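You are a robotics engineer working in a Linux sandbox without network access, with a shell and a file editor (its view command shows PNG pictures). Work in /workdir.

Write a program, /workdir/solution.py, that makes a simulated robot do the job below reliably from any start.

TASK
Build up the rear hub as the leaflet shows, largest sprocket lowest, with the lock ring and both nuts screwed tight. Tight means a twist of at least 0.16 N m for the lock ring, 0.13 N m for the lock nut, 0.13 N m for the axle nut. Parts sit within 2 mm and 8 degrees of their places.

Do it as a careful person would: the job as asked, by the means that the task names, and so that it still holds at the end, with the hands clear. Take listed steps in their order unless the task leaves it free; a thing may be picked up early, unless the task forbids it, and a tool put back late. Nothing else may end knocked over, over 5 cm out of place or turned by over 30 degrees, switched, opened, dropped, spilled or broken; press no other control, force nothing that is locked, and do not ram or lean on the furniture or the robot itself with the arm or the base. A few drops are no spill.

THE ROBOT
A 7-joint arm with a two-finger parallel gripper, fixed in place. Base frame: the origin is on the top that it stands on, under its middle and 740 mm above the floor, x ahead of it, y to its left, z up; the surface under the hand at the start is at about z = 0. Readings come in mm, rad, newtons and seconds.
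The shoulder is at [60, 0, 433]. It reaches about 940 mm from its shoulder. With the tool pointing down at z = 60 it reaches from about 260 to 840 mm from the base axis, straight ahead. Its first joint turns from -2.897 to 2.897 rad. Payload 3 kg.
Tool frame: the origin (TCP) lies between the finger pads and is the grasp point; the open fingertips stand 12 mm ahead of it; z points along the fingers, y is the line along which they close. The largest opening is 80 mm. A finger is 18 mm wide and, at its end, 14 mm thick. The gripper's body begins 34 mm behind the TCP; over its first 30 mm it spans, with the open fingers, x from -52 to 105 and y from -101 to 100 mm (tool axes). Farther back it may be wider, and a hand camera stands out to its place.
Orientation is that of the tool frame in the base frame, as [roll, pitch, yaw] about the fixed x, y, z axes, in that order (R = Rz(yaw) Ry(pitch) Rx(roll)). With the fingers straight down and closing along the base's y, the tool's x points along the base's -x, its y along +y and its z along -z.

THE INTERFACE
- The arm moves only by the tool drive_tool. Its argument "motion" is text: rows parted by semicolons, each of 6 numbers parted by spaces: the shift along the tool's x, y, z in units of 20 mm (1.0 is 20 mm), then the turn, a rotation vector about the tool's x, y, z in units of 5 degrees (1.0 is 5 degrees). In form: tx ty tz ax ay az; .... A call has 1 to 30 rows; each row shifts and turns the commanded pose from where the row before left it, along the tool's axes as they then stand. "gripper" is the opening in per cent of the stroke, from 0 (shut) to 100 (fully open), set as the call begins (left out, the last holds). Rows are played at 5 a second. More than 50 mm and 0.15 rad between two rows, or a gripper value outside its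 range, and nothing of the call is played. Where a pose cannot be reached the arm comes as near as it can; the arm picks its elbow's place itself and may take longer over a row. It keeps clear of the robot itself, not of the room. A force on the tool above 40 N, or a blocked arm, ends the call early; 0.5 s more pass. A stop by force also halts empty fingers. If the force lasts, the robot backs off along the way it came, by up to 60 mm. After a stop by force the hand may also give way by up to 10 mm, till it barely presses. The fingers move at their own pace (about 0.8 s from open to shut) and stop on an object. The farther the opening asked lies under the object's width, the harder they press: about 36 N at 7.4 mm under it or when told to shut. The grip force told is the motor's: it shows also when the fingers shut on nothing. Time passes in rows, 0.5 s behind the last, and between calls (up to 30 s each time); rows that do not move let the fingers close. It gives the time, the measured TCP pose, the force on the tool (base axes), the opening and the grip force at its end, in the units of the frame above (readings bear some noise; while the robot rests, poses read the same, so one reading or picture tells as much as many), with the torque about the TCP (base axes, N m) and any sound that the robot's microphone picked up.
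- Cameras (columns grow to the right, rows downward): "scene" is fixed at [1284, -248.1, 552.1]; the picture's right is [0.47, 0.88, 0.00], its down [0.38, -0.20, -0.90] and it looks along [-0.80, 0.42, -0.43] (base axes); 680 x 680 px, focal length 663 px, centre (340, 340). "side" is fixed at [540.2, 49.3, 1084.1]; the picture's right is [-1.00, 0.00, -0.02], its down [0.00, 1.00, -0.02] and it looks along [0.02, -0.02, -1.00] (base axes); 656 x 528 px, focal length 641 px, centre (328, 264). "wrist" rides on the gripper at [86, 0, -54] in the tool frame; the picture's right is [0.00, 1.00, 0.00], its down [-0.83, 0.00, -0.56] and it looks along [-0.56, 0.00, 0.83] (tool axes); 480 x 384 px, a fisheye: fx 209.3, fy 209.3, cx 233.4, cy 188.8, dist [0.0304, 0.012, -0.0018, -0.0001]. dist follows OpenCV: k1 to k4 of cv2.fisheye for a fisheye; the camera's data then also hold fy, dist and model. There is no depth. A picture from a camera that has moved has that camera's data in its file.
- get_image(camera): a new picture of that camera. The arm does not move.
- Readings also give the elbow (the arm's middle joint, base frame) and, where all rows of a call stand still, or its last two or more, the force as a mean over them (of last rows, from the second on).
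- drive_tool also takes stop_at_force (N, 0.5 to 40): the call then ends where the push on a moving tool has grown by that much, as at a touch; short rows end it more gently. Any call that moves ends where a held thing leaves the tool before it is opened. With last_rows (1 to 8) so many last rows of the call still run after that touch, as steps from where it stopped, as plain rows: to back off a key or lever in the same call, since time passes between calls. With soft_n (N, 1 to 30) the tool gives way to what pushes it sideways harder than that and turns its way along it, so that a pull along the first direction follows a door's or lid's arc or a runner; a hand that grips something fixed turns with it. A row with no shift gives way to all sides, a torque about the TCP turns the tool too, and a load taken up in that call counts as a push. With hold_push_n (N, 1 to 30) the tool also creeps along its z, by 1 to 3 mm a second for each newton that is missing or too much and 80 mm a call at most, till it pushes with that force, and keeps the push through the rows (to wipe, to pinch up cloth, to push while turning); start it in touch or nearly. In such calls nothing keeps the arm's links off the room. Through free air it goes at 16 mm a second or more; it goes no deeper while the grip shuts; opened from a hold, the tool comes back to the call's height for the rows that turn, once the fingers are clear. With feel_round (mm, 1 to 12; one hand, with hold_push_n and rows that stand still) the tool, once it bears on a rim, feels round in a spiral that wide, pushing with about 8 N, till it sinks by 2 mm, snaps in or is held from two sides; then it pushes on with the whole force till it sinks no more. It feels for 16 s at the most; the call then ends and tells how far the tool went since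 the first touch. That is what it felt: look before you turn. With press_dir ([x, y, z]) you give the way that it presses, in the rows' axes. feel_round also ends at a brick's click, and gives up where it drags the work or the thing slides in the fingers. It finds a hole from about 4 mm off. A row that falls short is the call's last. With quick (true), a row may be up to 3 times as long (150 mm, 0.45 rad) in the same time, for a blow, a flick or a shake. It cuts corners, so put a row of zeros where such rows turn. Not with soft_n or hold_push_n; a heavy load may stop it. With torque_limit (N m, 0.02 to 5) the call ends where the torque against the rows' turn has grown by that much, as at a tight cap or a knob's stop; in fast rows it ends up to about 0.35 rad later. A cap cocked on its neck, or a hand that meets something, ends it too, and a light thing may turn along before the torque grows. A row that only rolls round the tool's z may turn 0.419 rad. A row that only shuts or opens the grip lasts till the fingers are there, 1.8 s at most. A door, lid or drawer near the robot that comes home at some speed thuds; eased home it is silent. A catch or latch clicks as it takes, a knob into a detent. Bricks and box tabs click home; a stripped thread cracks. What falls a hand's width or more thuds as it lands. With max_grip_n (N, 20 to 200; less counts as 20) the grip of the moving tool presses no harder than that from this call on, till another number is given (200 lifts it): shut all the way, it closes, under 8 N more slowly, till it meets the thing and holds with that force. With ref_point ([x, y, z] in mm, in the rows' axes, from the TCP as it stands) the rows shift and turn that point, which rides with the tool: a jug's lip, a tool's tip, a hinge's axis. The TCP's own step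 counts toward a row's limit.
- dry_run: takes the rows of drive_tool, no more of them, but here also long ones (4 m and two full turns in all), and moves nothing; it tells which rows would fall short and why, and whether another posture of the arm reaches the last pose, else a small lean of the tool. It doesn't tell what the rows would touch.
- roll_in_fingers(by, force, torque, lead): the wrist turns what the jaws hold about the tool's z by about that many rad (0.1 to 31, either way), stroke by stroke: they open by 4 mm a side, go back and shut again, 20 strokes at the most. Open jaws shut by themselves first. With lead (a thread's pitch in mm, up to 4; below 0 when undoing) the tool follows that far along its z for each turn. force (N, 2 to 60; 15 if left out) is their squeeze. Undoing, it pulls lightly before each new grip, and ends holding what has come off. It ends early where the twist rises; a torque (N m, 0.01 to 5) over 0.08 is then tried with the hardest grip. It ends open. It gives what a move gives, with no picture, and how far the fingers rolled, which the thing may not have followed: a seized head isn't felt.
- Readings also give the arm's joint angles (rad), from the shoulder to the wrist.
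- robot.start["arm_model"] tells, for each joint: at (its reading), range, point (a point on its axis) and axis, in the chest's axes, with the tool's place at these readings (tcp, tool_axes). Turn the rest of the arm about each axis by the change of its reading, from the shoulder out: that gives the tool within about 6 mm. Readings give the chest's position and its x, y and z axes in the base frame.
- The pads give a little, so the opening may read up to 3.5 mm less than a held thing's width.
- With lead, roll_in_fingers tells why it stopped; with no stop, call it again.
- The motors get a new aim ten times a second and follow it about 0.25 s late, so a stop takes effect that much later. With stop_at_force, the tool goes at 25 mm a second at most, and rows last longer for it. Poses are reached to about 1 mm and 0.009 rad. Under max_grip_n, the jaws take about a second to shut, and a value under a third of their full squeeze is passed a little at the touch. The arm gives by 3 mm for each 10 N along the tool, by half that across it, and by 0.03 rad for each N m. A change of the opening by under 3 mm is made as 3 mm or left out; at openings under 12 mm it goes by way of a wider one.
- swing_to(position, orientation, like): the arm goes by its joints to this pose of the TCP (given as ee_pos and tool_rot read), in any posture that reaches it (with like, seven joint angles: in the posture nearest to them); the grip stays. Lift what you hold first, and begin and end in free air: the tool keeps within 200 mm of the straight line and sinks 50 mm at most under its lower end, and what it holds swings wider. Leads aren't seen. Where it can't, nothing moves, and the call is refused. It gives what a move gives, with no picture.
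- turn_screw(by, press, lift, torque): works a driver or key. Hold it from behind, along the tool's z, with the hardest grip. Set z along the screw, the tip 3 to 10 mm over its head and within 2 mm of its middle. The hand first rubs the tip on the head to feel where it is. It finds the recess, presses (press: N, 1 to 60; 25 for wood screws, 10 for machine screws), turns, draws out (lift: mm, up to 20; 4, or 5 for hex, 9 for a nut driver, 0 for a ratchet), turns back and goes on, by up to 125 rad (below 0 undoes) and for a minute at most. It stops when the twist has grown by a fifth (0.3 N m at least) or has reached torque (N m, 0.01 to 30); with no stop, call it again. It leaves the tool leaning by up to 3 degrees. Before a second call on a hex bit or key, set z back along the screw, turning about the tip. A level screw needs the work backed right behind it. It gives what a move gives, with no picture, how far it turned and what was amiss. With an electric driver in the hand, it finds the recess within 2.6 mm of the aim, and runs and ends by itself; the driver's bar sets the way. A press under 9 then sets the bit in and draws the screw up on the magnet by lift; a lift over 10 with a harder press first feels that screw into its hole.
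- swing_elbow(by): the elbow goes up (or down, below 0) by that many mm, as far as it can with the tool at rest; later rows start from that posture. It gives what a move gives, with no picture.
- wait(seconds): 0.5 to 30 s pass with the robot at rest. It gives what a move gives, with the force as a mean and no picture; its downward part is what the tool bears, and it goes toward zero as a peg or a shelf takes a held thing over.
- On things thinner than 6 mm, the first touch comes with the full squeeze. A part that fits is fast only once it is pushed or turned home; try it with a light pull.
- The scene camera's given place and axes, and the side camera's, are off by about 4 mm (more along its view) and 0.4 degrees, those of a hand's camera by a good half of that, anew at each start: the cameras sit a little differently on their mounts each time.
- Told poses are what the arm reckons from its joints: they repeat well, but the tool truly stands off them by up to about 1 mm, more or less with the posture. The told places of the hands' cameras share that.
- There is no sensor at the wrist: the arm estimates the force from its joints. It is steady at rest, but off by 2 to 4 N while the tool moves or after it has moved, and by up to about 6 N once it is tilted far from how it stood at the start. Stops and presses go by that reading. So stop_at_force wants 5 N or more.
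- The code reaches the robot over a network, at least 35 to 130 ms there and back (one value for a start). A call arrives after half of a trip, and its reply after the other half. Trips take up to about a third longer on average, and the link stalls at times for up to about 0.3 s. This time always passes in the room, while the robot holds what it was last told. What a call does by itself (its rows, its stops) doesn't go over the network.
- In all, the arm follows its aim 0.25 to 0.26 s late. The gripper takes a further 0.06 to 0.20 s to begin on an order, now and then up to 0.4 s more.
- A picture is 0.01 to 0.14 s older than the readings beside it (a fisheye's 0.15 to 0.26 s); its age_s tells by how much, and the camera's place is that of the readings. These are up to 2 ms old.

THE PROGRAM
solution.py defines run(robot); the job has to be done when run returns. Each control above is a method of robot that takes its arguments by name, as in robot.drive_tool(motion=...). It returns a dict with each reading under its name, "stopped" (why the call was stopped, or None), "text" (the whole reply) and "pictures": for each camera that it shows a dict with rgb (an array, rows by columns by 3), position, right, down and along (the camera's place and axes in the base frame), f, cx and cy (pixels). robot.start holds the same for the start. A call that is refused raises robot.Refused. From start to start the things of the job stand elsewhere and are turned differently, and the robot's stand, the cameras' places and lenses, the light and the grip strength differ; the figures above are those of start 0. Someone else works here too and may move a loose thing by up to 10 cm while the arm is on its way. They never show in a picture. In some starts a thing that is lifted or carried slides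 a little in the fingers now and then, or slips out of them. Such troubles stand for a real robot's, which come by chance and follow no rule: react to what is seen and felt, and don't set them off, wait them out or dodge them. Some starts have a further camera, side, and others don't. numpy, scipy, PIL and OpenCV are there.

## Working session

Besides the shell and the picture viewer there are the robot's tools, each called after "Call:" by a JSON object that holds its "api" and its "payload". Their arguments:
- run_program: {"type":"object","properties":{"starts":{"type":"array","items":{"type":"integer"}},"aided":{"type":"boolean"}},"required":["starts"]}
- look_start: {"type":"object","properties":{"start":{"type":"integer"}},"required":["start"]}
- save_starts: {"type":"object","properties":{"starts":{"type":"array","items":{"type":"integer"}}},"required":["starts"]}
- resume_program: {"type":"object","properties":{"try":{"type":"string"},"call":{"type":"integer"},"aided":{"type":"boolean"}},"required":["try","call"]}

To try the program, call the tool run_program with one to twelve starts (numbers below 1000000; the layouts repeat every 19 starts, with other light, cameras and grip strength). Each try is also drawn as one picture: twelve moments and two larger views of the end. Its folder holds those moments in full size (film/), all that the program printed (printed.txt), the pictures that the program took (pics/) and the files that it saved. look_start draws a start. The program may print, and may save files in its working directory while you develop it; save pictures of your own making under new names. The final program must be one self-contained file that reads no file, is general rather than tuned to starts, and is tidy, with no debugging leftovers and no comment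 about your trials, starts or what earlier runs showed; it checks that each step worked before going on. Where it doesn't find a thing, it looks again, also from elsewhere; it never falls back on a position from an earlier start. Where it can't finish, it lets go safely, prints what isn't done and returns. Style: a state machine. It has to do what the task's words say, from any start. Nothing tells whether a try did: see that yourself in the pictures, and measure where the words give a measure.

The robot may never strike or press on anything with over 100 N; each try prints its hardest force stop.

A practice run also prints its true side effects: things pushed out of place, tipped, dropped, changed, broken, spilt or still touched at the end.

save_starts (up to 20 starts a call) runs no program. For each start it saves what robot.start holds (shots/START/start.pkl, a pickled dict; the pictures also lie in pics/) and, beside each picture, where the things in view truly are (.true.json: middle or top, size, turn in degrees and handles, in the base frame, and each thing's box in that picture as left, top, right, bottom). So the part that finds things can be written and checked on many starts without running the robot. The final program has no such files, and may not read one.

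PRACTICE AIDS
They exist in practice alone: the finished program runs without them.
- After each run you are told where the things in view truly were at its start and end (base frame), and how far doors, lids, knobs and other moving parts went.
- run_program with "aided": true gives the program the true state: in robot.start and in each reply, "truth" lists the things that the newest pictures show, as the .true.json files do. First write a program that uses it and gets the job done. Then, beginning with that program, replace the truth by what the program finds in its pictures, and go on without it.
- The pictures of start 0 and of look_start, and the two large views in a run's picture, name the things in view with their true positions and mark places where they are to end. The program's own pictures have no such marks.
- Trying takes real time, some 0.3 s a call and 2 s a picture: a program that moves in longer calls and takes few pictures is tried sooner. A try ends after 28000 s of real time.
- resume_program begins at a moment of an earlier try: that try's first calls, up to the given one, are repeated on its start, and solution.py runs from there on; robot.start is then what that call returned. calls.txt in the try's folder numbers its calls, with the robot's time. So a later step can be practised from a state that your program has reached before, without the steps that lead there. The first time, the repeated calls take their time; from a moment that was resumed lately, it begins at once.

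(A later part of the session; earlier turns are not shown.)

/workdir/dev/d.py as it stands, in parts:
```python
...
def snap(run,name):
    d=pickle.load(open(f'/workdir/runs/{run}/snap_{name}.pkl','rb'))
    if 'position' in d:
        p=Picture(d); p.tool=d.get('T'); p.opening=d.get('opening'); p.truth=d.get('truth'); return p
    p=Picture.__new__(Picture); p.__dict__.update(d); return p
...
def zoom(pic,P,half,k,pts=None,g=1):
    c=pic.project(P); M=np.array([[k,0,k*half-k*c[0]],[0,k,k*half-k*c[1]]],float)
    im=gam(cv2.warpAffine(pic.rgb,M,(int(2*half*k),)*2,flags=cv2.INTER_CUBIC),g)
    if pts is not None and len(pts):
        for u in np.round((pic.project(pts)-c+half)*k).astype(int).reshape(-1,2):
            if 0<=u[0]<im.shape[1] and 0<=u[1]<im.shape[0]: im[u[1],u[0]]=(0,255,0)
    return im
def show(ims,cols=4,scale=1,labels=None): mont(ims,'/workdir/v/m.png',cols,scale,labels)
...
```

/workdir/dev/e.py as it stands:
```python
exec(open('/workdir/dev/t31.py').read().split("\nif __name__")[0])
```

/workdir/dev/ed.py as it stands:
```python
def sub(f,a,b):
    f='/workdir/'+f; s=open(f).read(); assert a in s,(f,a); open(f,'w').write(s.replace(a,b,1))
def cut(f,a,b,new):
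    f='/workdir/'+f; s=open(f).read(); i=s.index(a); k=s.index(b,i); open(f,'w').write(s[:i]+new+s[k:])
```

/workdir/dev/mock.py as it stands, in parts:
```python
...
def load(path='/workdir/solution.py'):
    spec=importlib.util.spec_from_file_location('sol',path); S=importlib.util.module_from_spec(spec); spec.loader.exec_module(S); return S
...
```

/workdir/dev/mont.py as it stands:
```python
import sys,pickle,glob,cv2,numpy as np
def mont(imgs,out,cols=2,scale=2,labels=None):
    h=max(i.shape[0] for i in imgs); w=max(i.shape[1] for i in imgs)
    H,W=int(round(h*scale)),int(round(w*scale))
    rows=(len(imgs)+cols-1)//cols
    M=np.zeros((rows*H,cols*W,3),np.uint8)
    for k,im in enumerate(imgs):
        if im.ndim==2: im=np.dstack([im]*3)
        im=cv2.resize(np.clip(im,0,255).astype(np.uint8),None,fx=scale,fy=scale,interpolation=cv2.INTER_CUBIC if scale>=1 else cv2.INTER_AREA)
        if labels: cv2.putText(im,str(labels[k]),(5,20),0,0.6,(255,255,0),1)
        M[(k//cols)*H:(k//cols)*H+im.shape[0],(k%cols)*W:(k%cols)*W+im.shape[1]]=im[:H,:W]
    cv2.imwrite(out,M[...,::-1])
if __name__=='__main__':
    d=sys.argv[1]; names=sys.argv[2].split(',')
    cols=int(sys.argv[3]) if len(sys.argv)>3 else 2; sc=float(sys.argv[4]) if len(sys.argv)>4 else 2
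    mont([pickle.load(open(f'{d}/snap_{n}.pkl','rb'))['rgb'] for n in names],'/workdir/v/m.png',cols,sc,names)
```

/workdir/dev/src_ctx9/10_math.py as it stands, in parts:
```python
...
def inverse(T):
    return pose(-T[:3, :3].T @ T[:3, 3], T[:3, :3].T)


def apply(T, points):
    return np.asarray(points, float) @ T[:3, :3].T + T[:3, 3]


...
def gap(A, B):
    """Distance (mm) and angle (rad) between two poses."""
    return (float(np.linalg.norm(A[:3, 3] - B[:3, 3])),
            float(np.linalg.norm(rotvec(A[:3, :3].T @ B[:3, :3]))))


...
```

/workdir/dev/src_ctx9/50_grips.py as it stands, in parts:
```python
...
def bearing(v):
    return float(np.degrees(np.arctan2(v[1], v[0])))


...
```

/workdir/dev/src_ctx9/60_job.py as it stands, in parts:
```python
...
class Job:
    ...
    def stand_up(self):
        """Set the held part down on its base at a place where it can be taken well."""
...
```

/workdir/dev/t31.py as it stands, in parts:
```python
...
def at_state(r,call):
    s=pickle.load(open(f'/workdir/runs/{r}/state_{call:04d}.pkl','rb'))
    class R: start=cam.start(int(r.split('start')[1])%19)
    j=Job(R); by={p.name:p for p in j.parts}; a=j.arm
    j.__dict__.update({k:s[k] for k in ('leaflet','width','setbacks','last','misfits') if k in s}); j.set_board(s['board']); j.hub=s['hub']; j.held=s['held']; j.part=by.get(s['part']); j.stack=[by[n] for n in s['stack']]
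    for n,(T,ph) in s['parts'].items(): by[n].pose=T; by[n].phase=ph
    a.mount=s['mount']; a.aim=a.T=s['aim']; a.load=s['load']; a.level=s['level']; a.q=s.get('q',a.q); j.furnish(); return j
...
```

```bash
cd /workdir && awk '/take_upright lock ring/{f=1} f{print; n++} n>40{exit}' runs/030_start122/log.txt | cut -c1-220; grep -n "^8[01][0-9]\|^82[0-4]" runs/030_start122/calls.txt | cut -c1-260 | head -40
```

```text
1582.9 c811 == take_upright lock ring real 3940 cpu 390 
1582.9 c811 == take_slanted lock ring real 3940 cpu 390 
1615.7 c814   pic 139 wrist  db [-0.16  0.3   0.38] 
1617.6 c816   pic 140 wrist  db [ 0.31 -0.03  0.21] 
1617.6 c816 fit lock ring 0.67 x[-0.18 -0.08  0.61  0.29  0.21  0.  ] err[0.07 0.07 0.09 0.32 0.3  0.01] score 0.67 sup 314 of 1 []  #188
1621.0 c818 settle [-0.03 -0.01  0.01] 0.17 
1622.4 c819 gripped 39.40 44.00 [-0.26 -0.05  9.42] 
1623.8 c820 == stand_up lock ring real 4011 cpu 427 
1629.4 c823     swing_to the held thing left the tool; the commanded pose is now the measured one ['heard: thud']  
1631.1 c823 TROUBLE the arm was stopped: the held thing left the tool; the commanded pose is now the measured one 
1631.1 c823 == recover lock ring real 4020 cpu 428 
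1631.1 c824     drive_tool  ['heard: thud']  
1632.1 c825     drive_tool  ['heard: thud, thud']  
1636.7 c828   pic 141 wrist  db [ 0.08 -0.3   0.28] 
1636.7 c828 overview 0.39 [-0.67 -1.18 -0.  ] 
1636.7 c828 == locate lock ring real 4027 cpu 429 
1636.7 c828 == search lock ring real 4027 cpu 429 
1641.7 c830   pic 142 wrist  db [ 0.07 -0.23  0.37] 
1643.0 c832   pic 143 wrist  db [-0.1   0.06  0.19] 
1643.0 c832 lock ring flat 0.01 x[-0.72  0.9  -0.01 -0.   -0.    0.  ] err[0.44 0.41 0.66 0.01 0.01 0.01] score 0.07 sup 14 [ 95.69 -16.16  16.99]  #189
1643.0 c832    other 0.05 x[-0.21  0.03 -0.13  0.31 -0.29  0.  ] err[0.76 0.49 0.26 1.05 1.08 0.01] score 0.11 sup 30 [ 94.55 -16.04  28.8 ] tilt 83.58  #190
1643.0 c832 dust seal flat 0.01 x[-1.02  0.6   0.   -0.    0.    0.  ] err[0.46 0.49 0.66 0.01 0.01 0.01] score 0.08 sup 11 [ 93.93 -19.41  10.9 ]  #191
1643.0 c832    other 0.03 x[ 0.11 -0.11 -0.09  0.7   0.43 -0.  ] err[0.83 0.67 0.27 2.02 1.62 0.01] score 0.11 sup 18 [ 92.07 -17.85  23.92] tilt 89.32  #192
1643.0 c832 axle sleeve flat 0.01 x[-2.47 -2.05  0.13 -0.    0.   -0.  ] err[0.48 0.65 0.67 0.01 0.01 0.01] score 0.09 sup 8 [ 93.07 -16.52  14.13]  #193
1643.0 c832    other 0.02 x[ 0.26  0.05  0.06 -0.98 -0.37 -0.  ] err[0.87 0.64 0.42 3.01 3.24 0.01] score 0.12 sup 11 [ 93.33 -19.32  14.51] tilt 86.09  #194
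1643.0 c832 axle nut flat 0.01 x[-1.8  -3.37  0.13 -0.    0.    4.77] err[0.47 0.59 0.67 0.01 0.01 4.5 ] score 0.10 sup 9 [ 91.66 -16.07  12.63]  #195
1643.0 c832    other 0.04 x[ 0.05 -0.14  0.05 -1.41  0.83  0.35] err[0.83 0.59 0.26 2.26 2.3  5.91] score 0.15 sup 19 [ 93.26 -17.84  17.88] tilt 92.71  #196
1643.0 c832 == search lock ring real 4053 cpu 450 
1668.4 c838   pic 144 wrist  db [0.13 0.06 0.03] 
1670.5 c840   pic 145 wrist  db [-0.12  0.05 -0.07] 
1670.5 c840 lock ring flat 0.05 x[ 1.33  2.49  0.92  0.   -0.    0.  ] err[0.2  0.18 0.2  0.01 0.01 0.01] score 0.09 sup 39 [ -49.17 -182.7    17.92]  #197
1670.5 c840    other 0.19 x[ 0.02 -0.14  1.58 -6.57  2.29  0.  ] err[0.19 0.2  0.07 0.32 0.44 0.01] score 0.25 sup 106 [ -53.08 -179.18   27.05] tilt 65.18  #198
1670.5 c840 dust seal flat 0.04 x[-1.17 -0.14 -0.23  0.    0.   -0.  ] err[0.24 0.22 0.23 0.01 0.01 0.01] score 0.09 sup 27 [ -52.38 -178.24   10.67]  #199
1670.5 c840    other 0.17 x[ 0.14 -0.08 -0.01 -0.4   0.1   0.  ] err[0.24 0.24 0.1  1.02 0.72 0.01] score 0.21 sup 56 [ -53.1  -179.17   19.46] tilt 115.16  #200
1670.5 c840 axle sleeve flat 0.03 x[-0.93  0.01 -0.77  0.   -0.   -0.  ] err[0.25 0.26 0.25 0.01 0.01 0.01] score 0.11 sup 20 [ -49.34 -179.34   13.23]  #201
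1670.5 c840    other 0.10 x[-0.02  0.09 -0.02 -0.14  0.22  0.  ] err[0.33 0.32 0.13 1.19 1.26 0.01] score 0.22 sup 41 [ -49.5  -179.38   17.11] tilt 50.35  #202
1670.5 c840 axle nut flat 0.03 x[ 1.35  1.1  -0.36  0.   -0.   -1.66] err[0.23 0.29 0.25 0.01 0.01 2.98] score 0.11 sup 22 [ -49.56 -181.69   12.14]  #203
1670.5 c840    other 0.10 x[-0.07  0.11 -0.03 -0.33  0.17 -2.32] err[0.33 0.3  0.18 1.58 1.36 3.47] score 0.20 sup 37 [ -50.07 -179.32   14.81] tilt 50.63  #204
1670.5 c840 == search lock ring real 4088 cpu 472 
1701.5 c846   pic 146 wrist  db [ 0.04 -0.06  0.23] 
1702.8 c848   pic 147 wrist  db [-0.18 -0.1   0.36] 
800:800 1545.8 s drive_tool
801:801 1545.9 s get_image
802:802 1570.2 s swing_to
803:803 1572.2 s swing_to
804:804 1574.0 s swing_to
805:805 1575.9 s swing_to
806:806 1577.8 s swing_to
807:807 1579.7 s swing_to
808:808 1580.8 s drive_tool
809:809 1580.9 s get_image
810:810 1582.9 s drive_tool
811:811 1583.0 s get_image
812:812 1614.2 s drive_tool
813:813 1615.7 s drive_tool
814:814 1615.8 s get_image
815:815 1617.6 s drive_tool
816:816 1617.7 s get_image
817:817 1619.1 s drive_tool
818:818 1621.0 s drive_tool
819:819 1622.4 s drive_tool
820:820 1623.8 s drive_tool
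821:821 1627.2 s swing_to
822:822 1629.4 s swing_to
823:823 1631.1 s swing_to
824:824 1632.1 s drive_tool
```

```bash
cd /workdir && grep -h "left the tool" runs/0[2-3]*/log.txt | wc -l; for f in runs/029*/log.txt runs/030*/log.txt; do grep -B3 "TROUBLE.*left the" $f | grep -v TROUBLE | tail -3 | cut -c1-170 | sed "s|^|${f:5:12} |"; done
```

```text
69
029_start100  362.8 c240 settle [ 0.65  0.24 -0.19] 0.28 
029_start100  364.2 c241 gripped 75.40 22.70 [-0.39 -0.26  3.58] 
029_start100  364.2 c242     drive_tool stopped in row 4: the held thing left the tool; the commanded pose is now the measured one []  
029_start102  946.6 c512 settle [ 0.17 -0.02  1.03] 0.23 
029_start102  948.2 c513 gripped 39.40 32.10 [-0.25 -0.2  11.43] 
029_start102  948.2 c514     drive_tool stopped in row 4: the held thing left the tool; the commanded pose is now the measured one []  
029_start105  274.9 c176 settle [-0.29  0.01 -0.6 ] 0.11 
029_start105  276.3 c177 gripped 1.50 41.30 [-0.1  -0.21 41.5 ] 
029_start105  276.3 c178     drive_tool stopped in row 4: the held thing left the tool; the commanded pose is now the measured one []  
029_start107   37.0 c25 gripped 1.80 22.10 [ 0.15  0.27 55.96] 
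029_start107   38.6 c26 == thread_plate spoke guard real 62 cpu 13 
029_start107   38.6 c27     swing_to the held thing left the tool; the commanded pose is now the measured one ['heard: thud']  
029_start110   67.3 c43 settle [-0.34  0.14  0.34] 0.46 
029_start110   69.9 c44    -> False [ -0.24  -0.29 149.25] low 150 [-1.7, -3.4, 4.3] 
029_start110   70.9 c46     drive_tool stopped in row 4: the held thing left the tool; the commanded pose is now the measured one []  
030_start112 1031.1 c569 == carry lock ring real 1805 cpu 276 
030_start112 1031.1 c569 == onto_axle lock ring real 1805 cpu 276 
030_start112 1032.2 c571     swing_to the held thing left the tool; the commanded pose is now the measured one ['heard: thud']  
030_start113  649.8 c423 == thread_ring 12 tooth sprocket real 860 cpu 125 
030_start113  659.3 c430   pic 84 wrist TRUE-guess [0.03 0.54 0.28] z 223 yaw 40 (guess 39.9) tilt 2 db [ 0.26  0.11 -0.52] 
030_start113  659.3 c431     drive_tool stopped in row 3: the held thing left the tool; the commanded pose is now the measured one []  
030_start122 1622.4 c819 gripped 39.40 44.00 [-0.26 -0.05  9.42] 
030_start122 1623.8 c820 == stand_up lock ring real 4011 cpu 427 
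030_start122 1629.4 c823     swing_to the held thing left the tool; the commanded pose is now the measured one ['heard: thud']  
030_start126  364.2 c248 settle [0.05 0.08 0.17] 0.25 
030_start126  365.6 c249 gripped 75.20 24.10 [ 0.23 -0.04  3.59] 
030_start126  365.6 c250     drive_tool stopped in row 4: the held thing left the tool; the commanded pose is now the measured one []  
```

```bash
cd /workdir && cat > /tmp/a.py <<'E'
exec(open('/workdir/dev/e.py').read())
import time
j=at_state('030_start122',820); arm=j.arm
print('tool',arm.T[:3,3],'board frame',apply(inverse(j.board),arm.T[:3,3]),'z',arm.T[:3,2],'q',arm.q)
print('board',j.board[:3,3],bearing(j.board[:3,0]))
print('held',j.held)
s=pickle.load(open('/workdir/runs/030_start122/state_0823.pkl','rb')); print('at slip',apply(inverse(j.board),s['aim'][:3,3]),s['q'],s['aim'][:3,2])
arm.opening=39.4
class Stop(Exception): pass
def go(poses):
    print('goal',apply(inverse(j.board),poses[0][:3,3]),poses[0][:3,2],gap(poses[0],arm.T)); raise Stop
arm.go=go
try: j.stand_up()
except Stop: pass
E
python /tmp/a.py
```

```text
tool [ 550.23 -307.99   79.59] board frame [ -75.56 -196.89   79.56] z [-0.03 -0.11 -0.99] q [-0.19  0.77 -0.32  2.05  0.3   0.34 -0.52]
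board [ 357.21 -392.94    0.03] 134.7508056191753
held [[-0.98  0.17 -0.08 -0.26]
 [ 0.17  0.98 -0.    0.  ]
 [ 0.08 -0.02 -1.    9.42]
 [ 0.    0.    0.    1.  ]]
at slip [ 93.87 -17.01 309.37] [-0.89 -0.25 -0.07  2.71  0.26  0.69 -0.53] [ 0.16  0.09 -0.98]
goal [130.96 -79.7   66.97] [ 0.07 -0.04 -1.  ] (237.78327075005066, 0.28514762237903435)
```

```bash
cd /workdir && awk '/c431 TROUBLE/{f=1} f{print; n++} n>14{exit}' runs/030_start113/log.txt | cut -c1-220; echo ...; awk '/c542 TROUBLE/{f=1} f{print; n++} n>40{exit}' runs/030_start113/log.txt | cut -c1-220; cat dev/d.py | head -50; head -60 dev/mock.py
```

```text
 660.7 c431 TROUBLE the arm was stopped: stopped in row 3: the held thing left the tool; the commanded pose is now the measured one 
 660.7 c431 == recover 12 tooth sprocket real 875 cpu 126 
 665.3 c435   pic 85 wrist TRUE-guess [6.04 3.18 0.14] z 160 yaw 40 (guess -0.2) tilt 10 db [ 0.13 -0.25 -0.2 ] 
 665.3 c435 overview 0.25 [-0.15 -0.39  0.  ] 
 665.3 c435 == locate 12 tooth sprocket real 881 cpu 127 
 667.6 c437   pic 86 wrist TRUE-guess [6.04 3.18 0.14] z 160 yaw 40 (guess -0.2) tilt 10 db [-0.2 -0.1 -0.1] 
 667.6 c437 hub x[-0.26 -0.33  0.19 -0.16] err[0.12 0.29 0.36 0.44] score 0.39 sup 77  #109
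 667.6 c437 hub x[-0.32 -0.21  0.27 -1.09] err[0.12 0.3  0.36 0.8 ] score 0.40 sup 80  #110
 667.6 c437 seat x[-0.11 -0.02  0.4  -4.32 10.22 -0.66] err[0.2  0.31 0.62 1.88 1.91 0.73] score 0.15 sup 42 [0.13 0.15]  #111
 667.6 c437 fit 12 tooth sprocket 0.36 x[ 4.54 -1.4  -2.5   0.5   2.16  1.87] err[0.58 0.26 2.25 4.86 4.53 1.16] score 0.46 sup 31 of 119 [0.34 0.34 0.33 0.31]  #112
 667.6 c437 == search_disc 12 tooth sprocket real 934 cpu 138 
 680.5 c439   pic 87 wrist TRUE-guess [6.3  3.51 0.21] z 160 yaw 40 (guess -0.3) tilt 10 db [-0.13 -0.08 -0.19] 
 694.4 c447   pic 88 wrist TRUE-guess [6.3  3.51 0.21] z 160 yaw 40 (guess -0.3) tilt 10 db [-0.01 -0.31  0.12] 
 696.7 c449   pic 89 wrist TRUE-guess [6.3  3.51 0.21] z 160 yaw 40 (guess -0.3) tilt 10 db [ 0.06 -0.18  0.04] 
 696.7 c449 fit 12 tooth sprocket 0.20 x[ 1.42 -1.76 -2.28 -9.83 -6.36 -0.31] err[1.05 0.85 0.36 1.11 0.92 2.  ] score 0.20 sup 61 of 49 [0.2  0.19 0.18 0.17]  #113
...
 989.5 c542 TROUBLE the 12 tooth sprocket is nowhere to be seen 
 989.5 c542 == recover 12 tooth sprocket real 1801 cpu 336 
1005.2 c547   pic 117 wrist TRUE-guess [6.46 3.68 0.55] z 160 yaw 40 (guess -0.0) tilt 10 db [-0.12 -0.22 -0.08] 
1005.2 c547 overview 0.21 [ 0.97 -0.29 -0.  ] 
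1005.2 c547 == locate 12 tooth sprocket real 1812 cpu 339 
1010.1 c549   pic 118 wrist TRUE-guess [6.46 3.68 0.55] z 160 yaw 40 (guess -0.0) tilt 10 db [ 0.09 -0.35 -0.24] 
1010.1 c549 hub x[0.57 0.35 0.21 0.01] err[0.1  0.31 0.36 0.45] score 0.40 sup 80  #135
1010.1 c549 hub x[0.56 0.38 0.18 0.12] err[0.1  0.32 0.37 1.  ] score 0.40 sup 79  #136
1010.1 c549 seat x[-0.62 -0.32 -2.54  6.16 -0.89 -1.32] err[0.26 0.28 0.66 2.3  1.89 0.81] score 0.12 sup 29 [0.07 0.12]  #137
1010.1 c549 fit 12 tooth sprocket 0.49 x[  2.67  -1.71   8.35   1.44 -16.67  -4.42] err[0.84 0.33 0.62 0.86 0.8  0.62] score 0.49 sup 108 of 119 [0.47 0.46 0.44 0.42]  #138
1010.1 c549 == check_seat 12 tooth sprocket real 1827 cpu 351 
1010.1 c550   pic 119 wrist TRUE-guess [5.89 3.33 0.19] z 160 yaw 40 (guess -0.0) tilt 10 db [ 0.09 -0.35 -0.34] 
1010.1 c550 hub x[-0.06  0.39  0.17 -0.07] err[0.1  0.33 0.37 0.46] score 0.46 sup 68  #139
1010.1 c550 seat x[  0.12   0.3    1.35 -12.62  -1.86   1.13] err[0.28 0.26 0.61 1.16 1.36 0.75] score 0.13 sup 38 [0.07 0.13]  #140
1010.1 c550 fit 12 tooth sprocket 0.50 x[  2.75  -1.66   8.22   1.68 -17.18  -4.36] err[0.84 0.34 0.62 0.88 0.79 0.62] score 0.50 sup 110 of 119 [0.49 0.47 0.47 0.45]  #141
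1010.1 c550 == press_down 12 tooth sprocket real 1843 cpu 362 
1045.8 c558 press False 1.88 
1048.7 c561 == check_seat 12 tooth sprocket real 1869 cpu 363 
1048.7 c562   pic 120 wrist TRUE-guess [ 0.32  0.68 -0.94] z 160 yaw 41 (guess 40.3) tilt 11 db [-0.11 -0.1  -0.33] 
1048.7 c562 hub x[-0.25  0.38  0.04  0.  ] err[0.14 0.17 0.38 0.5 ] score 0.19 sup 27  #142
1048.7 c562 hub x[ 6.88  3.07  0.02 -0.  ] err[0.17 0.15 0.37 4.  ] score 0.18 sup 27  #143
1048.7 c562 TROUBLE the hub is not where it was 
1048.7 c562 == recover 12 tooth sprocket real 1871 cpu 363 
1053.4 c566   pic 121 wrist TRUE-guess [5.95 3.94 0.23] z 160 yaw 41 (guess -0.1) tilt 11 db [ 0.02 -0.06 -0.2 ] 
1053.4 c566 overview 0.34 [-0.42 -0.35  0.  ] 
1053.4 c566 == locate 12 tooth sprocket real 1874 cpu 364 
1055.5 c568   pic 122 wrist TRUE-guess [5.95 3.94 0.23] z 160 yaw 41 (guess -0.1) tilt 11 db [-0.31  0.16 -0.23] 
1055.5 c568 hub x[-0.5  -0.75  0.17 -0.37] err[0.21 0.2  0.33 0.39] score 0.36 sup 73  #144
1055.5 c568 hub x[-0.55 -0.75  0.21 -1.02] err[0.21 0.2  0.33 0.58] score 0.37 sup 77  #145
1055.5 c568 seat x[ 0.09  0.2  -0.43 -6.83 -7.46  0.31] err[0.18 0.32 0.63 2.08 1.95 0.81] score 0.13 sup 36 [0.12 0.13]  #146
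1055.5 c568 fit 12 tooth sprocket 0.46 x[ 0.18  3.45  9.85 17.34  2.48 -3.28] err[0.54 0.57 0.81 0.89 0.92 0.5 ] score 0.46 sup 103 of 119 [0.25 0.23 0.22 0.22]  #147
1055.5 c568 == check_seat 12 tooth sprocket real 1884 cpu 371 
1055.5 c569   pic 123 wrist TRUE-guess [6.45 4.7  0.23] z 160 yaw 41 (guess -0.5) tilt 11 db [-0.41  0.16 -0.33] 
1055.5 c569 hub x[ 0.59 -0.17  0.14 -0.33] err[0.22 0.2  0.33 0.39] score 0.38 sup 59  #148
1055.5 c569 hub x[ 0.54 -0.19  0.16 -1.  ] err[0.23 0.21 0.34 0.6 ] score 0.40 sup 60  #149
1055.5 c569 seat x[-0.39  0.12 -0.7  -0.13 -0.08 -0.61] err[0.17 0.31 0.68 0.9  0.88 0.63] score 0.15 sup 33 [0.15 0.14]  #150
1055.5 c569 fit 12 tooth sprocket 0.24 x[ 3.17  1.26  1.18 -0.8   0.44 -2.67] err[0.63 0.85 1.81 1.93 2.06 0.79] score 0.26 sup 37 of 119 [0.22 0.22 0.22 0.2 ]  #151
1055.5 c569 TROUBLE the 12 tooth sprocket is not on the hub 
1055.5 c569 == recover 12 tooth sprocket real 1898 cpu 382 
1077.8 c574   pic 124 wrist TRUE-guess [5.86 4.87 0.26] z 160 yaw 41 (guess -0.8) tilt 11 db [ 0.17 -0.07 -0.22] 
1077.8 c574 overview 0.41 [-1.17  0.34  0.  ] 
import sys,os,glob,pickle,cv2,numpy as np
sys.path.insert(0,'/workdir/dev')
from mont import mont
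np.set_printoptions(precision=2,suppress=True,linewidth=200)
for f in sorted(glob.glob('/workdir/src/*.py')): exec(compile(open(f).read(),f,'exec'))
def snap(run,name):
    d=pickle.load(open(f'/workdir/runs/{run}/snap_{name}.pkl','rb'))
    if 'position' in d:
        p=Picture(d); p.tool=d.get('T'); p.opening=d.get('opening'); p.truth=d.get('truth'); return p
    p=Picture.__new__(Picture); p.__dict__.update(d); return p
def rect(pic,T,w,h,res):
    u=(np.arange(int(w*res))+.5)/res-w/2; v=h/2-(np.arange(int(h*res))+.5)/res
    P=apply(T,np.stack(np.broadcast_arrays(u[None,:],v[:,None],0.),-1))
    uv=pic.project(P).astype(np.float32)
    return cv2.remap(pic.rgb,uv[...,0],uv[...,1],cv2.INTER_CUBIC)
def gam(x,g=.6): return (255*(x/255.)**g).astype(np.uint8)
def grid(im,w,h,res,st=10,o=(0,0)):
    im=im.copy()
    for y in np.arange(np.ceil((o[1]-h/2)/st)*st,o[1]+h/2,st):
        r=int((h/2-(y-o[1]))*res); im[r:r+1,::4]=(0,255,255); cv2.putText(im,'%g'%y,(0,r),0,.4,(255,255,0))
    for x in np.arange(np.ceil((o[0]-w/2)/st)*st,o[0]+w/2,st):
        c=int((x-o[0]+w/2)*res); im[::4,c:c+1]=(0,255,255); cv2.putText(im,'%g'%x,(c,10),0,.4,(255,255,0))
    return im
def zoom(pic,P,half,k,pts=None,g=1):
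    c=pic.project(P); M=np.array([[k,0,k*half-k*c[0]],[0,k,k*half-k*c[1]]],float)
    im=gam(cv2.warpAffine(pic.rgb,M,(int(2*half*k),)*2,flags=cv2.INTER_CUBIC),g)
    if pts is not None and len(pts):
        for u in np.round((pic.project(pts)-c+half)*k).astype(int).reshape(-1,2):
            if 0<=u[0]<im.shape[1] and 0<=u[1]<im.shape[0]: im[u[1],u[0]]=(0,255,0)
    return im
def show(ims,cols=4,scale=1,labels=None): mont(ims,'/workdir/v/m.png',cols,scale,labels)
if os.path.exists('/workdir/v/m.png'): os.remove('/workdir/v/m.png')
def overlay(fit,half=None,size=400,g=.7,which=None):
    out=[]
    for s in fit.sights if which is None else [fit.sights[i] for i in which]:
        pts,pix,n,o=s.samples(fit.x,1500)
        if not len(pix): out.append(np.zeros((size,size,3),np.uint8)); continue
        c=(pix.min(0)+pix.max(0))/2; h=half or (pix.max(0)-pix.min(0)).max()/2+6; k=size/2/h
        im=gam(cv2.warpAffine(s.picture.rgb,np.array([[k,0,k*h-k*c[0]],[0,k,k*h-k*c[1]]],float),(size,size),flags=cv2.INTER_CUBIC),g)
        off,st=s.picture.edges_across(pix,n,3); near=(st*np.exp(-.5*(off/.7)**2)).max(1)
        for u,w in zip(np.round((pix-c+h)*k).astype(int),near):
            if 0<=u[0]<size and 0<=u[1]<size: im[u[1],u[0]]=(0,255,0) if w>.35 else (255,0,255)
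        out.append(im)
    return out
def step6(x): return pose(x[:3],rotmat(np.radians(x[3:6])))
def scale(r,z=1,y=None): return np.diag([r,r if y is None else y,z,1.])
def rectangle(x,y): return [(-x,-y),(x,-y),(x,y),(-x,y)]
def pics14():
    x=pickle.load(open('/workdir/v/cal14.pkl','rb')); out={}
    for run in ('010_start14','004_start14'):
import sys,os,pickle,json,importlib.util,numpy as np,time
from scipy.spatial.transform import Rotation
def load(path='/workdir/solution.py'):
    spec=importlib.util.spec_from_file_location('sol',path); S=importlib.util.module_from_spec(spec); spec.loader.exec_module(S); return S
class Mock:
    class Refused(Exception): pass
    def __init__(s,S,i):
        s.S=S; s.start=pickle.load(open(f'/workdir/shots/{i}/start.pkl','rb'))
        s.start['truth']=json.load(open(f'/workdir/shots/{i}/pics/000_side.true.json'))['things']
        s.kin=S.Kinematics(s.start); s.q=np.array(s.start['joint angles']); s.T=S.pose(s.start['ee_pos'],Rotation.from_euler('xyz',s.start['tool_rot']).as_matrix())
        s.mount=S.inverse(s.T)@S.camera_pose(s.start['pictures']['wrist']); s.t=0; s.op=80.; s.calls=0; s.held=None
    def reply(s,**k):
        s.calls+=1
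        return dict(stopped=None,text='',t=s.t,ee_pos=list(s.T[:3,3]),tool_rot=list(Rotation.from_matrix(s.T[:3,:3]).as_euler('xyz')),force=[0,0,0],wrist_torque=[0,0,0],opening=s.op,finger_force=0,pictures={},**{'joint angles':list(s.q)},**k)
    def drive_tool(s,motion,gripper=None,**k):
        rows=[np.array(r.split(),float) for r in motion.split(';')]; assert 1<=len(rows)<=30
        if gripper is not None: s.op=gripper*.8
        for r in rows:
            assert np.linalg.norm(r[:3])*20<=50.01 and (np.radians(np.linalg.norm(r[3:])*5)<=0.1501 or (np.abs(r[3:5]).max()<1e-4 and abs(np.radians(r[5]*5))<=.419)),r
            T=s.T@s.S.pose(r[:3]*20,s.S.rotmat(np.radians(r[3:]*5)))
            p,ok=s.kin.follow(s.q[None],[s.T,T]); s.q=p[0,-1]; s.T=T; s.t+=.2
            if not ok[0]: print('MOCK: row falls short')
        s.t+=.6; return s.reply()
    def swing_to(s,position,orientation,like):
        s.T=s.S.pose(position,Rotation.from_euler('xyz',orientation).as_matrix()); q=s.kin.solve(np.array([like]),s.T,5)[0][0]; s.t+=1+1.5*np.abs(q-s.q).max(); s.q=q; return s.reply()
    def roll_in_fingers(s,**k): s.t+=5; return s.reply()
    def wait(s,seconds): s.t+=seconds; return s.reply()
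    def get_image(s,camera):
        p=dict(s.start['pictures'][camera])
        if camera=='wrist':
            C=s.T@s.mount; p.update(position=C[:3,3],right=C[:3,0],down=C[:3,1],along=C[:3,2])
        return dict(pictures={camera:p},truth=s.start['truth'],text='',stopped=None)
if __name__=='__main__':
    S=load(); os.makedirs('/tmp/mock',exist_ok=True); os.chdir('/tmp/mock')
    for i in sys.argv[1:]:
        print('== start',i); m=Mock(S,int(i)); S.run(m); print('calls',m.calls,'t',m.t)
```

```bash
cd /workdir && cat > /tmp/a.py <<'E'
exec(open('/workdir/dev/e.py').read())
ims=[]
for n in (85,86,87,88,89,118,120,122):
    p=snap('030_start113',n); top=apply(p.hub,(0,0,160))
    ims.append(zoom(p,top,50,3.5,None,.7)); print(n,p.eye-top)
show(ims,4)
E
python /tmp/a.py
```

```text
85 [-29.86  95.72 200.15]
86 [-21.98  81.89 150.74]
87 [  0.65 120.38  25.27]
88 [   0.63 -119.67   24.3 ]
89 [  1.26   0.88 114.46]
118 [ -7.51 -84.18 150.19]
120 [ 13.22 -14.1  128.74]
122 [-64.83  54.59 150.88]
```

View /workdir/v/m.png

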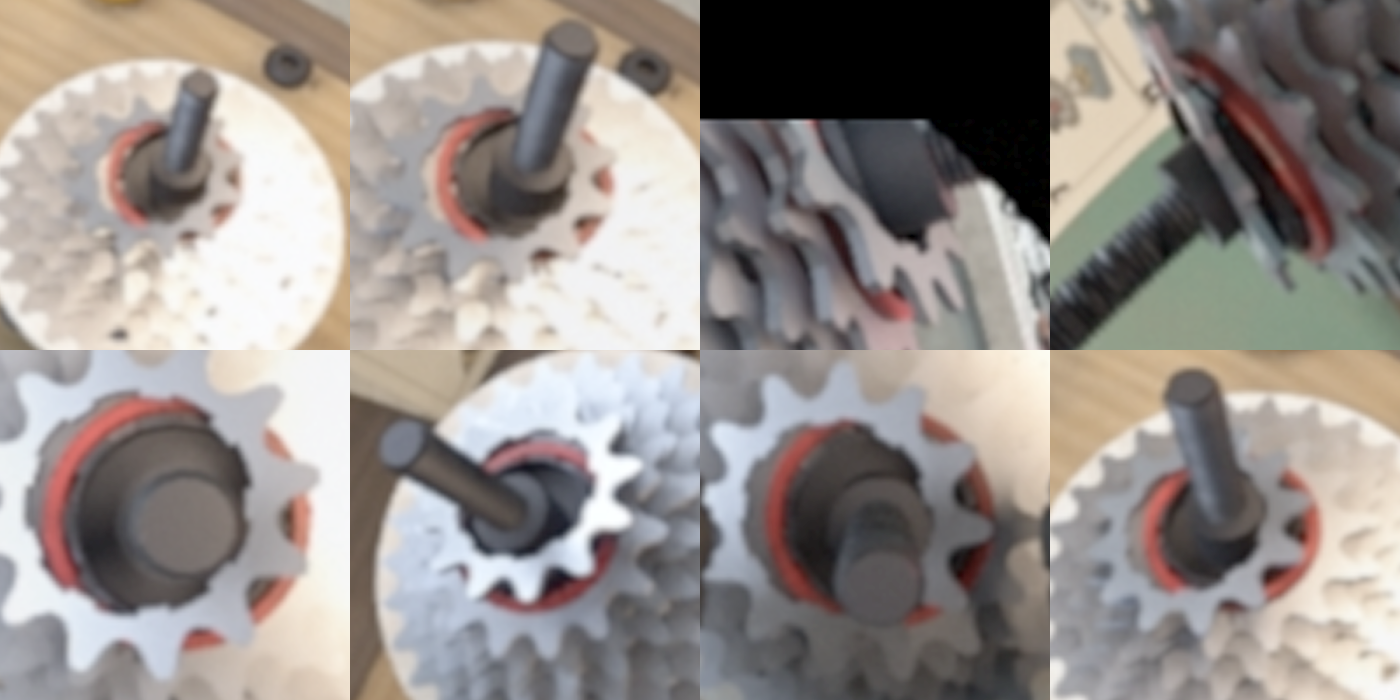

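```bash
cd /workdir && for s in 126 127; do grep -B12 -A10 CLASH runs/030_start$s/log.txt | cut -c1-200 | head -36; echo; done; grep -c CLASH runs/030*/log.txt
```

```text
1181.7 c612 == check_on_axle dust seal real 2286 cpu 336 
1184.0 c615   pic 127 wrist TRUE-guess [-0.24  0.35  2.05] z 173 yaw -100 (guess 90.8) tilt 0 db [-0.42 -0.03  0.16] 
1184.0 c615 hub x[-0.4   0.26  0.22  0.22] err[0.25 0.17 0.28 0.34] score 0.59 sup 53  #175
1184.0 c615 on axle (np.float64(0.571537584772526), np.float64(170.36755919087426)) [0.51 0.57 0.38 0.11 0.09 0.05 0.05 0.04 0.05 0.03 0.05 0.05 0.05 0.06 0.08 0.11 0.1 ] 
1184.0 c615 == count_in dust seal real 2290 cpu 338 
1184.0 c615 == next_part dust seal real 2290 cpu 338 
1184.0 c615 == fetch axle sleeve real 2290 cpu 338 
1184.0 c615 == take_upright axle sleeve real 2290 cpu 338 
1184.0 c615 == take_slanted axle sleeve real 2290 cpu 338 
1198.2 c621   pic 128 wrist TRUE-guess [1.55 0.57 0.75] z 6 yaw 63 (guess 0.1) tilt 0 db [-0.31 -0.08  0.19] 
1199.7 c623   pic 129 wrist TRUE-guess [1.55 0.57 0.75] z 6 yaw 63 (guess 0.1) tilt 0 db [-0.06 -0.14  0.4 ] 
1199.7 c623 fit axle sleeve 0.67 x[  0.85   0.68  -0.51   5.95 -14.38  -0.  ] err[0.09 0.11 0.23 0.82 0.92 0.01] score 0.67 sup 158 of 1 []  #176
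1201.6 c624 CLASH -14.81 ['stand'] 
1203.4 c625 settle [1.71 1.53 4.35] 0.30 
1203.4 c625 CLASH -19.30 ['stand'] 
1205.2 c626 settle [2.31 0.73 4.35] 0.30 
1205.2 c626 CLASH -23.79 ['table', 'stand'] 
1207.0 c627 settle [1.51 0.93 4.45] 0.41 
1208.6 c628 gripped 15.80 24.10 [-3.64 -0.11 15.8 ] 
1208.6 c628 CLASH -21.81 ['table', 'stand'] 
1209.8 c629 == stand_up axle sleeve real 2309 cpu 345 
1215.8 c633 settle [-0.16  0.45  0.17] 0.15 
1217.3 c634 set down False [-0.56  0.05 -0.53] 
1225.5 c640   pic 130 wrist TRUE-guess [-189.23   70.44 -167.22] z 15 yaw 61 (guess -179.2) tilt 0 db [-0.07  0.01  0.16] 
1227.5 c642   pic 131 wrist TRUE-guess [-189.23   70.44 -167.22] z 15 yaw 61 (guess -179.2) tilt 0 db [-0.17  0.17  0.27] 
1227.5 c642 axle sleeve flat 0.78 x[-0.03 -0.02 -0.26  0.   -0.    0.  ] err[0.09 0.09 0.12 0.01 0.01 0.01] score 0.78 sup 130 [189.18 -70.4   13.74]  #177
1227.5 c642    other 0.79 x[ 0.05  0.01 -0.    0.1  -0.57  0.  ] err[0.12 0.12 0.12 0.99 1.12 0.01] score 0.79 sup 131 [189.16 -70.42  13.73] tilt 0.44  #178
1227.5 c642 FOUND axle sleeve 0.78 
1227.5 c642 == fetch axle sleeve real 2329 cpu 352 
1227.5 c642 == take_upright axle sleeve real 2329 cpu 352 

 836.1 c490 == carry lock ring real 1595 cpu 247 
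 836.1 c490 == onto_axle lock ring real 1595 cpu 247 
 842.3 c495   pic 104 wrist  db [-0.22  0.2   0.1 ] 
 845.8 c497   pic 105 wrist  db [ 0.05  0.18 -0.13] 
 845.8 c497 hub x[ 0.47  0.82 -0.04 -0.07] err[0.1  0.12 0.27 0.3 ] score 0.42 sup 112  #165
 845.8 c497 held x[ 0.04 -0.04  0.19 -0.01  0.26  0.    0.01] err[0.28 0.07 0.21 0.31 0.28 0.01 0.01] score 0.87 sup 234 [ 0.44 -0.04 10.21]  #166
 845.8 c497 wide x[ 0.19 -0.05  0.08 -0.02  0.27 -0.    0.01] err[1.04 0.07 0.77 0.31 0.28 0.01 0.01] score 0.87 sup 234 [ 0.59 -0.05 10.1 ]  #167
 845.8 c497 == slide_on lock ring real 1608 cpu 249 
 849.8 c499 settle [ 0.31 -0.56 -0.06] 0.13 
 851.6 c500 settle [-0.09  0.24 -0.06] 0.13 
 853.5 c501 settle [0.31 0.14 0.44] 0.33 
 855.3 c502 settle [-0.29 -0.36  0.24] 0.11 
 855.3 c502 CLASH -3.10 ['hub'] 
 855.3 c503     drive_tool stopped in row 4: the force on the tool changed by as much as was asked; the commanded pose now lies on the row's line, as far along as the tool got []  
 856.7 c503 pushed True [  0.17  -0.04 167.74] entry 168.90 seat 164.20 [0.8, 3.6, 0.6] 38.90 
 857.9 c504 == screw_down lock ring real 1629 cpu 249 
 859.7 c505 settle [ 0.39 -0.85 -0.39] 0.21 
 861.5 c506 settle [-0.21  0.95  1.01] 0.33 
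 863.4 c507 settle [ 0.29 -0.35 -0.39] 0.24 
 863.4 c508     roll_in_fingers  [] t: 927.9 
 927.9 c508 rolled 14.99  height 167.74 tcp [  0.32   0.54 177.64] 
 929.7 c509 settle [-0.11 -0.75  1.09] 0.41 
 931.5 c510 settle [0.39 0.25 1.19] 0.21 
--
1167.5 c604 == check_on_axle dust seal real 2309 cpu 336 
1169.9 c607   pic 133 wrist TRUE-guess [ 0.05 -0.62  2.1 ] z 173 yaw -177 (guess 104.6) tilt 0 db [-0.11  0.1   0.03] 
1169.9 c607 hub x[-0.09  0.04  0.04 -0.03] err[0.24 0.17 0.28 0.32] score 0.54 sup 55  #206
1169.9 c607 on axle (np.float64(0.5775827735146171), np.float64(171.41642529280747)) [0.58 0.51 0.49 0.14 0.13 0.09 0.1  0.1  0.07 0.06 0.07 0.07 0.09 0.1  0.09 0.06 0.06] 
1169.9 c607 == count_in dust seal real 2313 cpu 338 
1169.9 c607 == next_part dust seal real 2313 cpu 338 
1169.9 c607 == fetch axle sleeve real 2313 cpu 338 
1169.9 c607 == take_upright axle sleeve real 2313 cpu 338 
1169.9 c607 == take_slanted axle sleeve real 2313 cpu 338 
1187.2 c615   pic 134 wrist TRUE-guess [0.15 1.4  1.6 ] z 9 yaw 151 (guess -30.0) tilt 90 db [ 0.1  -0.08  0.2 ] 
1189.1 c617   pic 135 wrist TRUE-guess [0.15 1.4  1.6 ] z 9 yaw 151 (guess -30.0) tilt 90 db [-0.33  0.02  0.05] 
1189.1 c617 fit axle sleeve 0.46 x[-0.42  0.19 -1.49  4.59  2.83 -0.  ] err[0.15 0.11 0.15 1.05 0.88 0.01] score 0.46 sup 94 of 1 []  #207

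runs/030_start112/log.txt:0
runs/030_start113/log.txt:0
runs/030_start114/log.txt:0
runs/030_start115/log.txt:0
runs/030_start116/log.txt:0
runs/030_start117/log.txt:1
runs/030_start118/log.txt:0
runs/030_start122/log.txt:0
runs/030_start124/log.txt:0
runs/030_start126/log.txt:4
runs/030_start127/log.txt:4
runs/030_start129/log.txt:0
```

```bash
cd /workdir && awk '/== pinch_plate 21/{f=1} f{print; n++} n>42{exit}' runs/030_start112/log.txt | cut -c1-200
```

```text
 254.1 c163 == pinch_plate 21 tooth sprocket real 328 cpu 49 
 261.9 c168   pic 37 wrist TRUE-guess [-0.24  0.02 -0.15] z 53 yaw 90 (guess 90.2) tilt 90 db [-0.12 -0.28  0.11] 
 263.6 c170   pic 38 wrist TRUE-guess [-0.24  0.02 -0.15] z 53 yaw 90 (guess 90.2) tilt 90 db [0.28 0.02 0.01] 
 263.6 c170 fit 21 tooth sprocket 0.43 x[-0.35  1.07 -0.36 -0.04  0.03  0.17] err[0.12 0.09 0.05 0.12 0.1  0.18] score 0.43 sup 456 of 1 []  #37
 267.0 c172 settle [-0.47  0.13  0.39] 0.16 
 268.8 c173 settle [ 0.63 -0.27 -0.81] 0.16 
 270.6 c174 settle [-0.57  0.03  0.59] 0.40 
 272.4 c175 settle [ 0.43 -0.37 -0.61] 0.16 
 273.8 c176 gripped 1.30 27.20 [-0.28  0.31 41.25] 
 275.4 c177 == thread_plate 21 tooth sprocket real 346 cpu 51 
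 284.4 c183   pic 39 wrist TRUE-guess [1.28 8.67 0.03] z 222 yaw 175 (guess 171.4) tilt 1 db [ 0.26 -0.51  0.25] 
 285.7 c185   pic 40 wrist TRUE-guess [ 0.98  8.07 -0.87] z 222 yaw 175 (guess 171.4) tilt 1 db [-0.04 -0.51  0.15] 
 285.7 c185 hub x[-1.21 -0.47  0.53  0.79] err[0.14 0.06 0.11 0.28] score 0.50 sup 329  #38
 287.9 c187   pic 41 wrist TRUE-guess [ 0.73  8.04 -0.57] z 168 yaw 176 (guess 172.3) tilt 1 db [-0.26 -0.48  0.08] 
 287.9 c187 hub x[-0.66 -0.03  0.4  -0.37] err[0.1  0.05 0.08 0.16] score 0.48 sup 523  #39
 290.4 c188 settle [-0.25  0.33  0.5 ] 0.26 
 292.2 c189 settle [ 0.55 -0.57 -0.2 ] 0.32 
 294.0 c190 settle [-0.65  0.13 -0.1 ] 0.18 
 295.8 c191 settle [ 0.25 -0.07  0.4 ] 0.18 
 295.8 c192     drive_tool stopped in row 4: the force on the tool changed by as much as was asked; the commanded pose now lies on the row's line, as far along as the tool got []  
 297.3 c192    -> True [  0.2   -0.28 161.06] low 155.90 [-0.2, 0.6, 3.3] 
 303.4 c193    wiggle [  0.53  -0.16 160.59] [-0.7, 0.2, 5.8] 1.10 
 303.4 c194     drive_tool stopped in row 4: the force on the tool changed by as much as was asked; the commanded pose now lies on the row's line, as far along as the tool got []  
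 304.8 c194    -> True [  0.43  -0.15 160.74] low 155.90 [-1.4, 0.4, 5.0] 
 310.9 c195    wiggle [  0.2    0.25 160.68] [-1.2, 0.8, 3.6] 1.10 
 310.9 c196     drive_tool stopped in row 3: the force on the tool changed by as much as was asked; the commanded pose now lies on the row's line, as far along as the tool got []  
 312.1 c196    -> True [  0.14   0.09 160.78] low 155.90 [-0.4, 0.1, 3.2] 
 318.2 c197    wiggle [  0.44   0.05 160.6 ] [-0.1, -0.1, 5.0] 1.10 
 318.2 c198     drive_tool stopped in row 4: the force on the tool changed by as much as was asked; the commanded pose now lies on the row's line, as far along as the tool got []  
 319.7 c198    -> True [  0.29   0.09 160.58] low 155.90 [-1.2, 0.3, 4.0] 
 325.8 c199    wiggle [  0.34   0.08 160.31] [-1.5, 0.9, 6.2] 1.10 
 325.8 c200     drive_tool stopped in row 4: the force on the tool changed by as much as was asked; the commanded pose now lies on the row's line, as far along as the tool got []  
 327.1 c200    -> True [  0.24   0.05 160.45] low 155.90 [-1.1, 1.0, 5.1] 
 333.3 c201    wiggle [ -0.26  -0.   160.56] [-2.1, 1.0, 5.9] 1.10 
 333.3 c202     drive_tool stopped in row 3: the force on the tool changed by as much as was asked; the commanded pose now lies on the row's line, as far along as the tool got []  
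 334.5 c202    -> True [ -0.22  -0.07 160.56] low 155.90 [-1.8, -0.4, 5.8] 
 340.6 c203    wiggle [ -0.15   0.5  160.64] [-1.6, 2.4, 5.8] 1.10 
 340.6 c204     drive_tool stopped in row 3: the force on the tool changed by as much as was asked; the commanded pose now lies on the row's line, as far along as the tool got []  
 341.9 c204    -> True [ -0.24   0.6  160.35] low 155.90 [-1.6, 1.1, 5.1] 
 348.0 c205    wiggle [ -0.29   0.64 160.47] [-1.0, 1.1, 5.1] 1.10 
 348.0 c206     drive_tool stopped in row 3: the force on the tool changed by as much as was asked; the commanded pose now lies on the row's line, as far along as the tool got []  
 349.2 c206    -> True [ -0.15   0.47 160.45] low 155.90 [-1.3, -0.3, 6.5] 
 349.2 c206 TROUBLE the 21 tooth sprocket does not go on 
```

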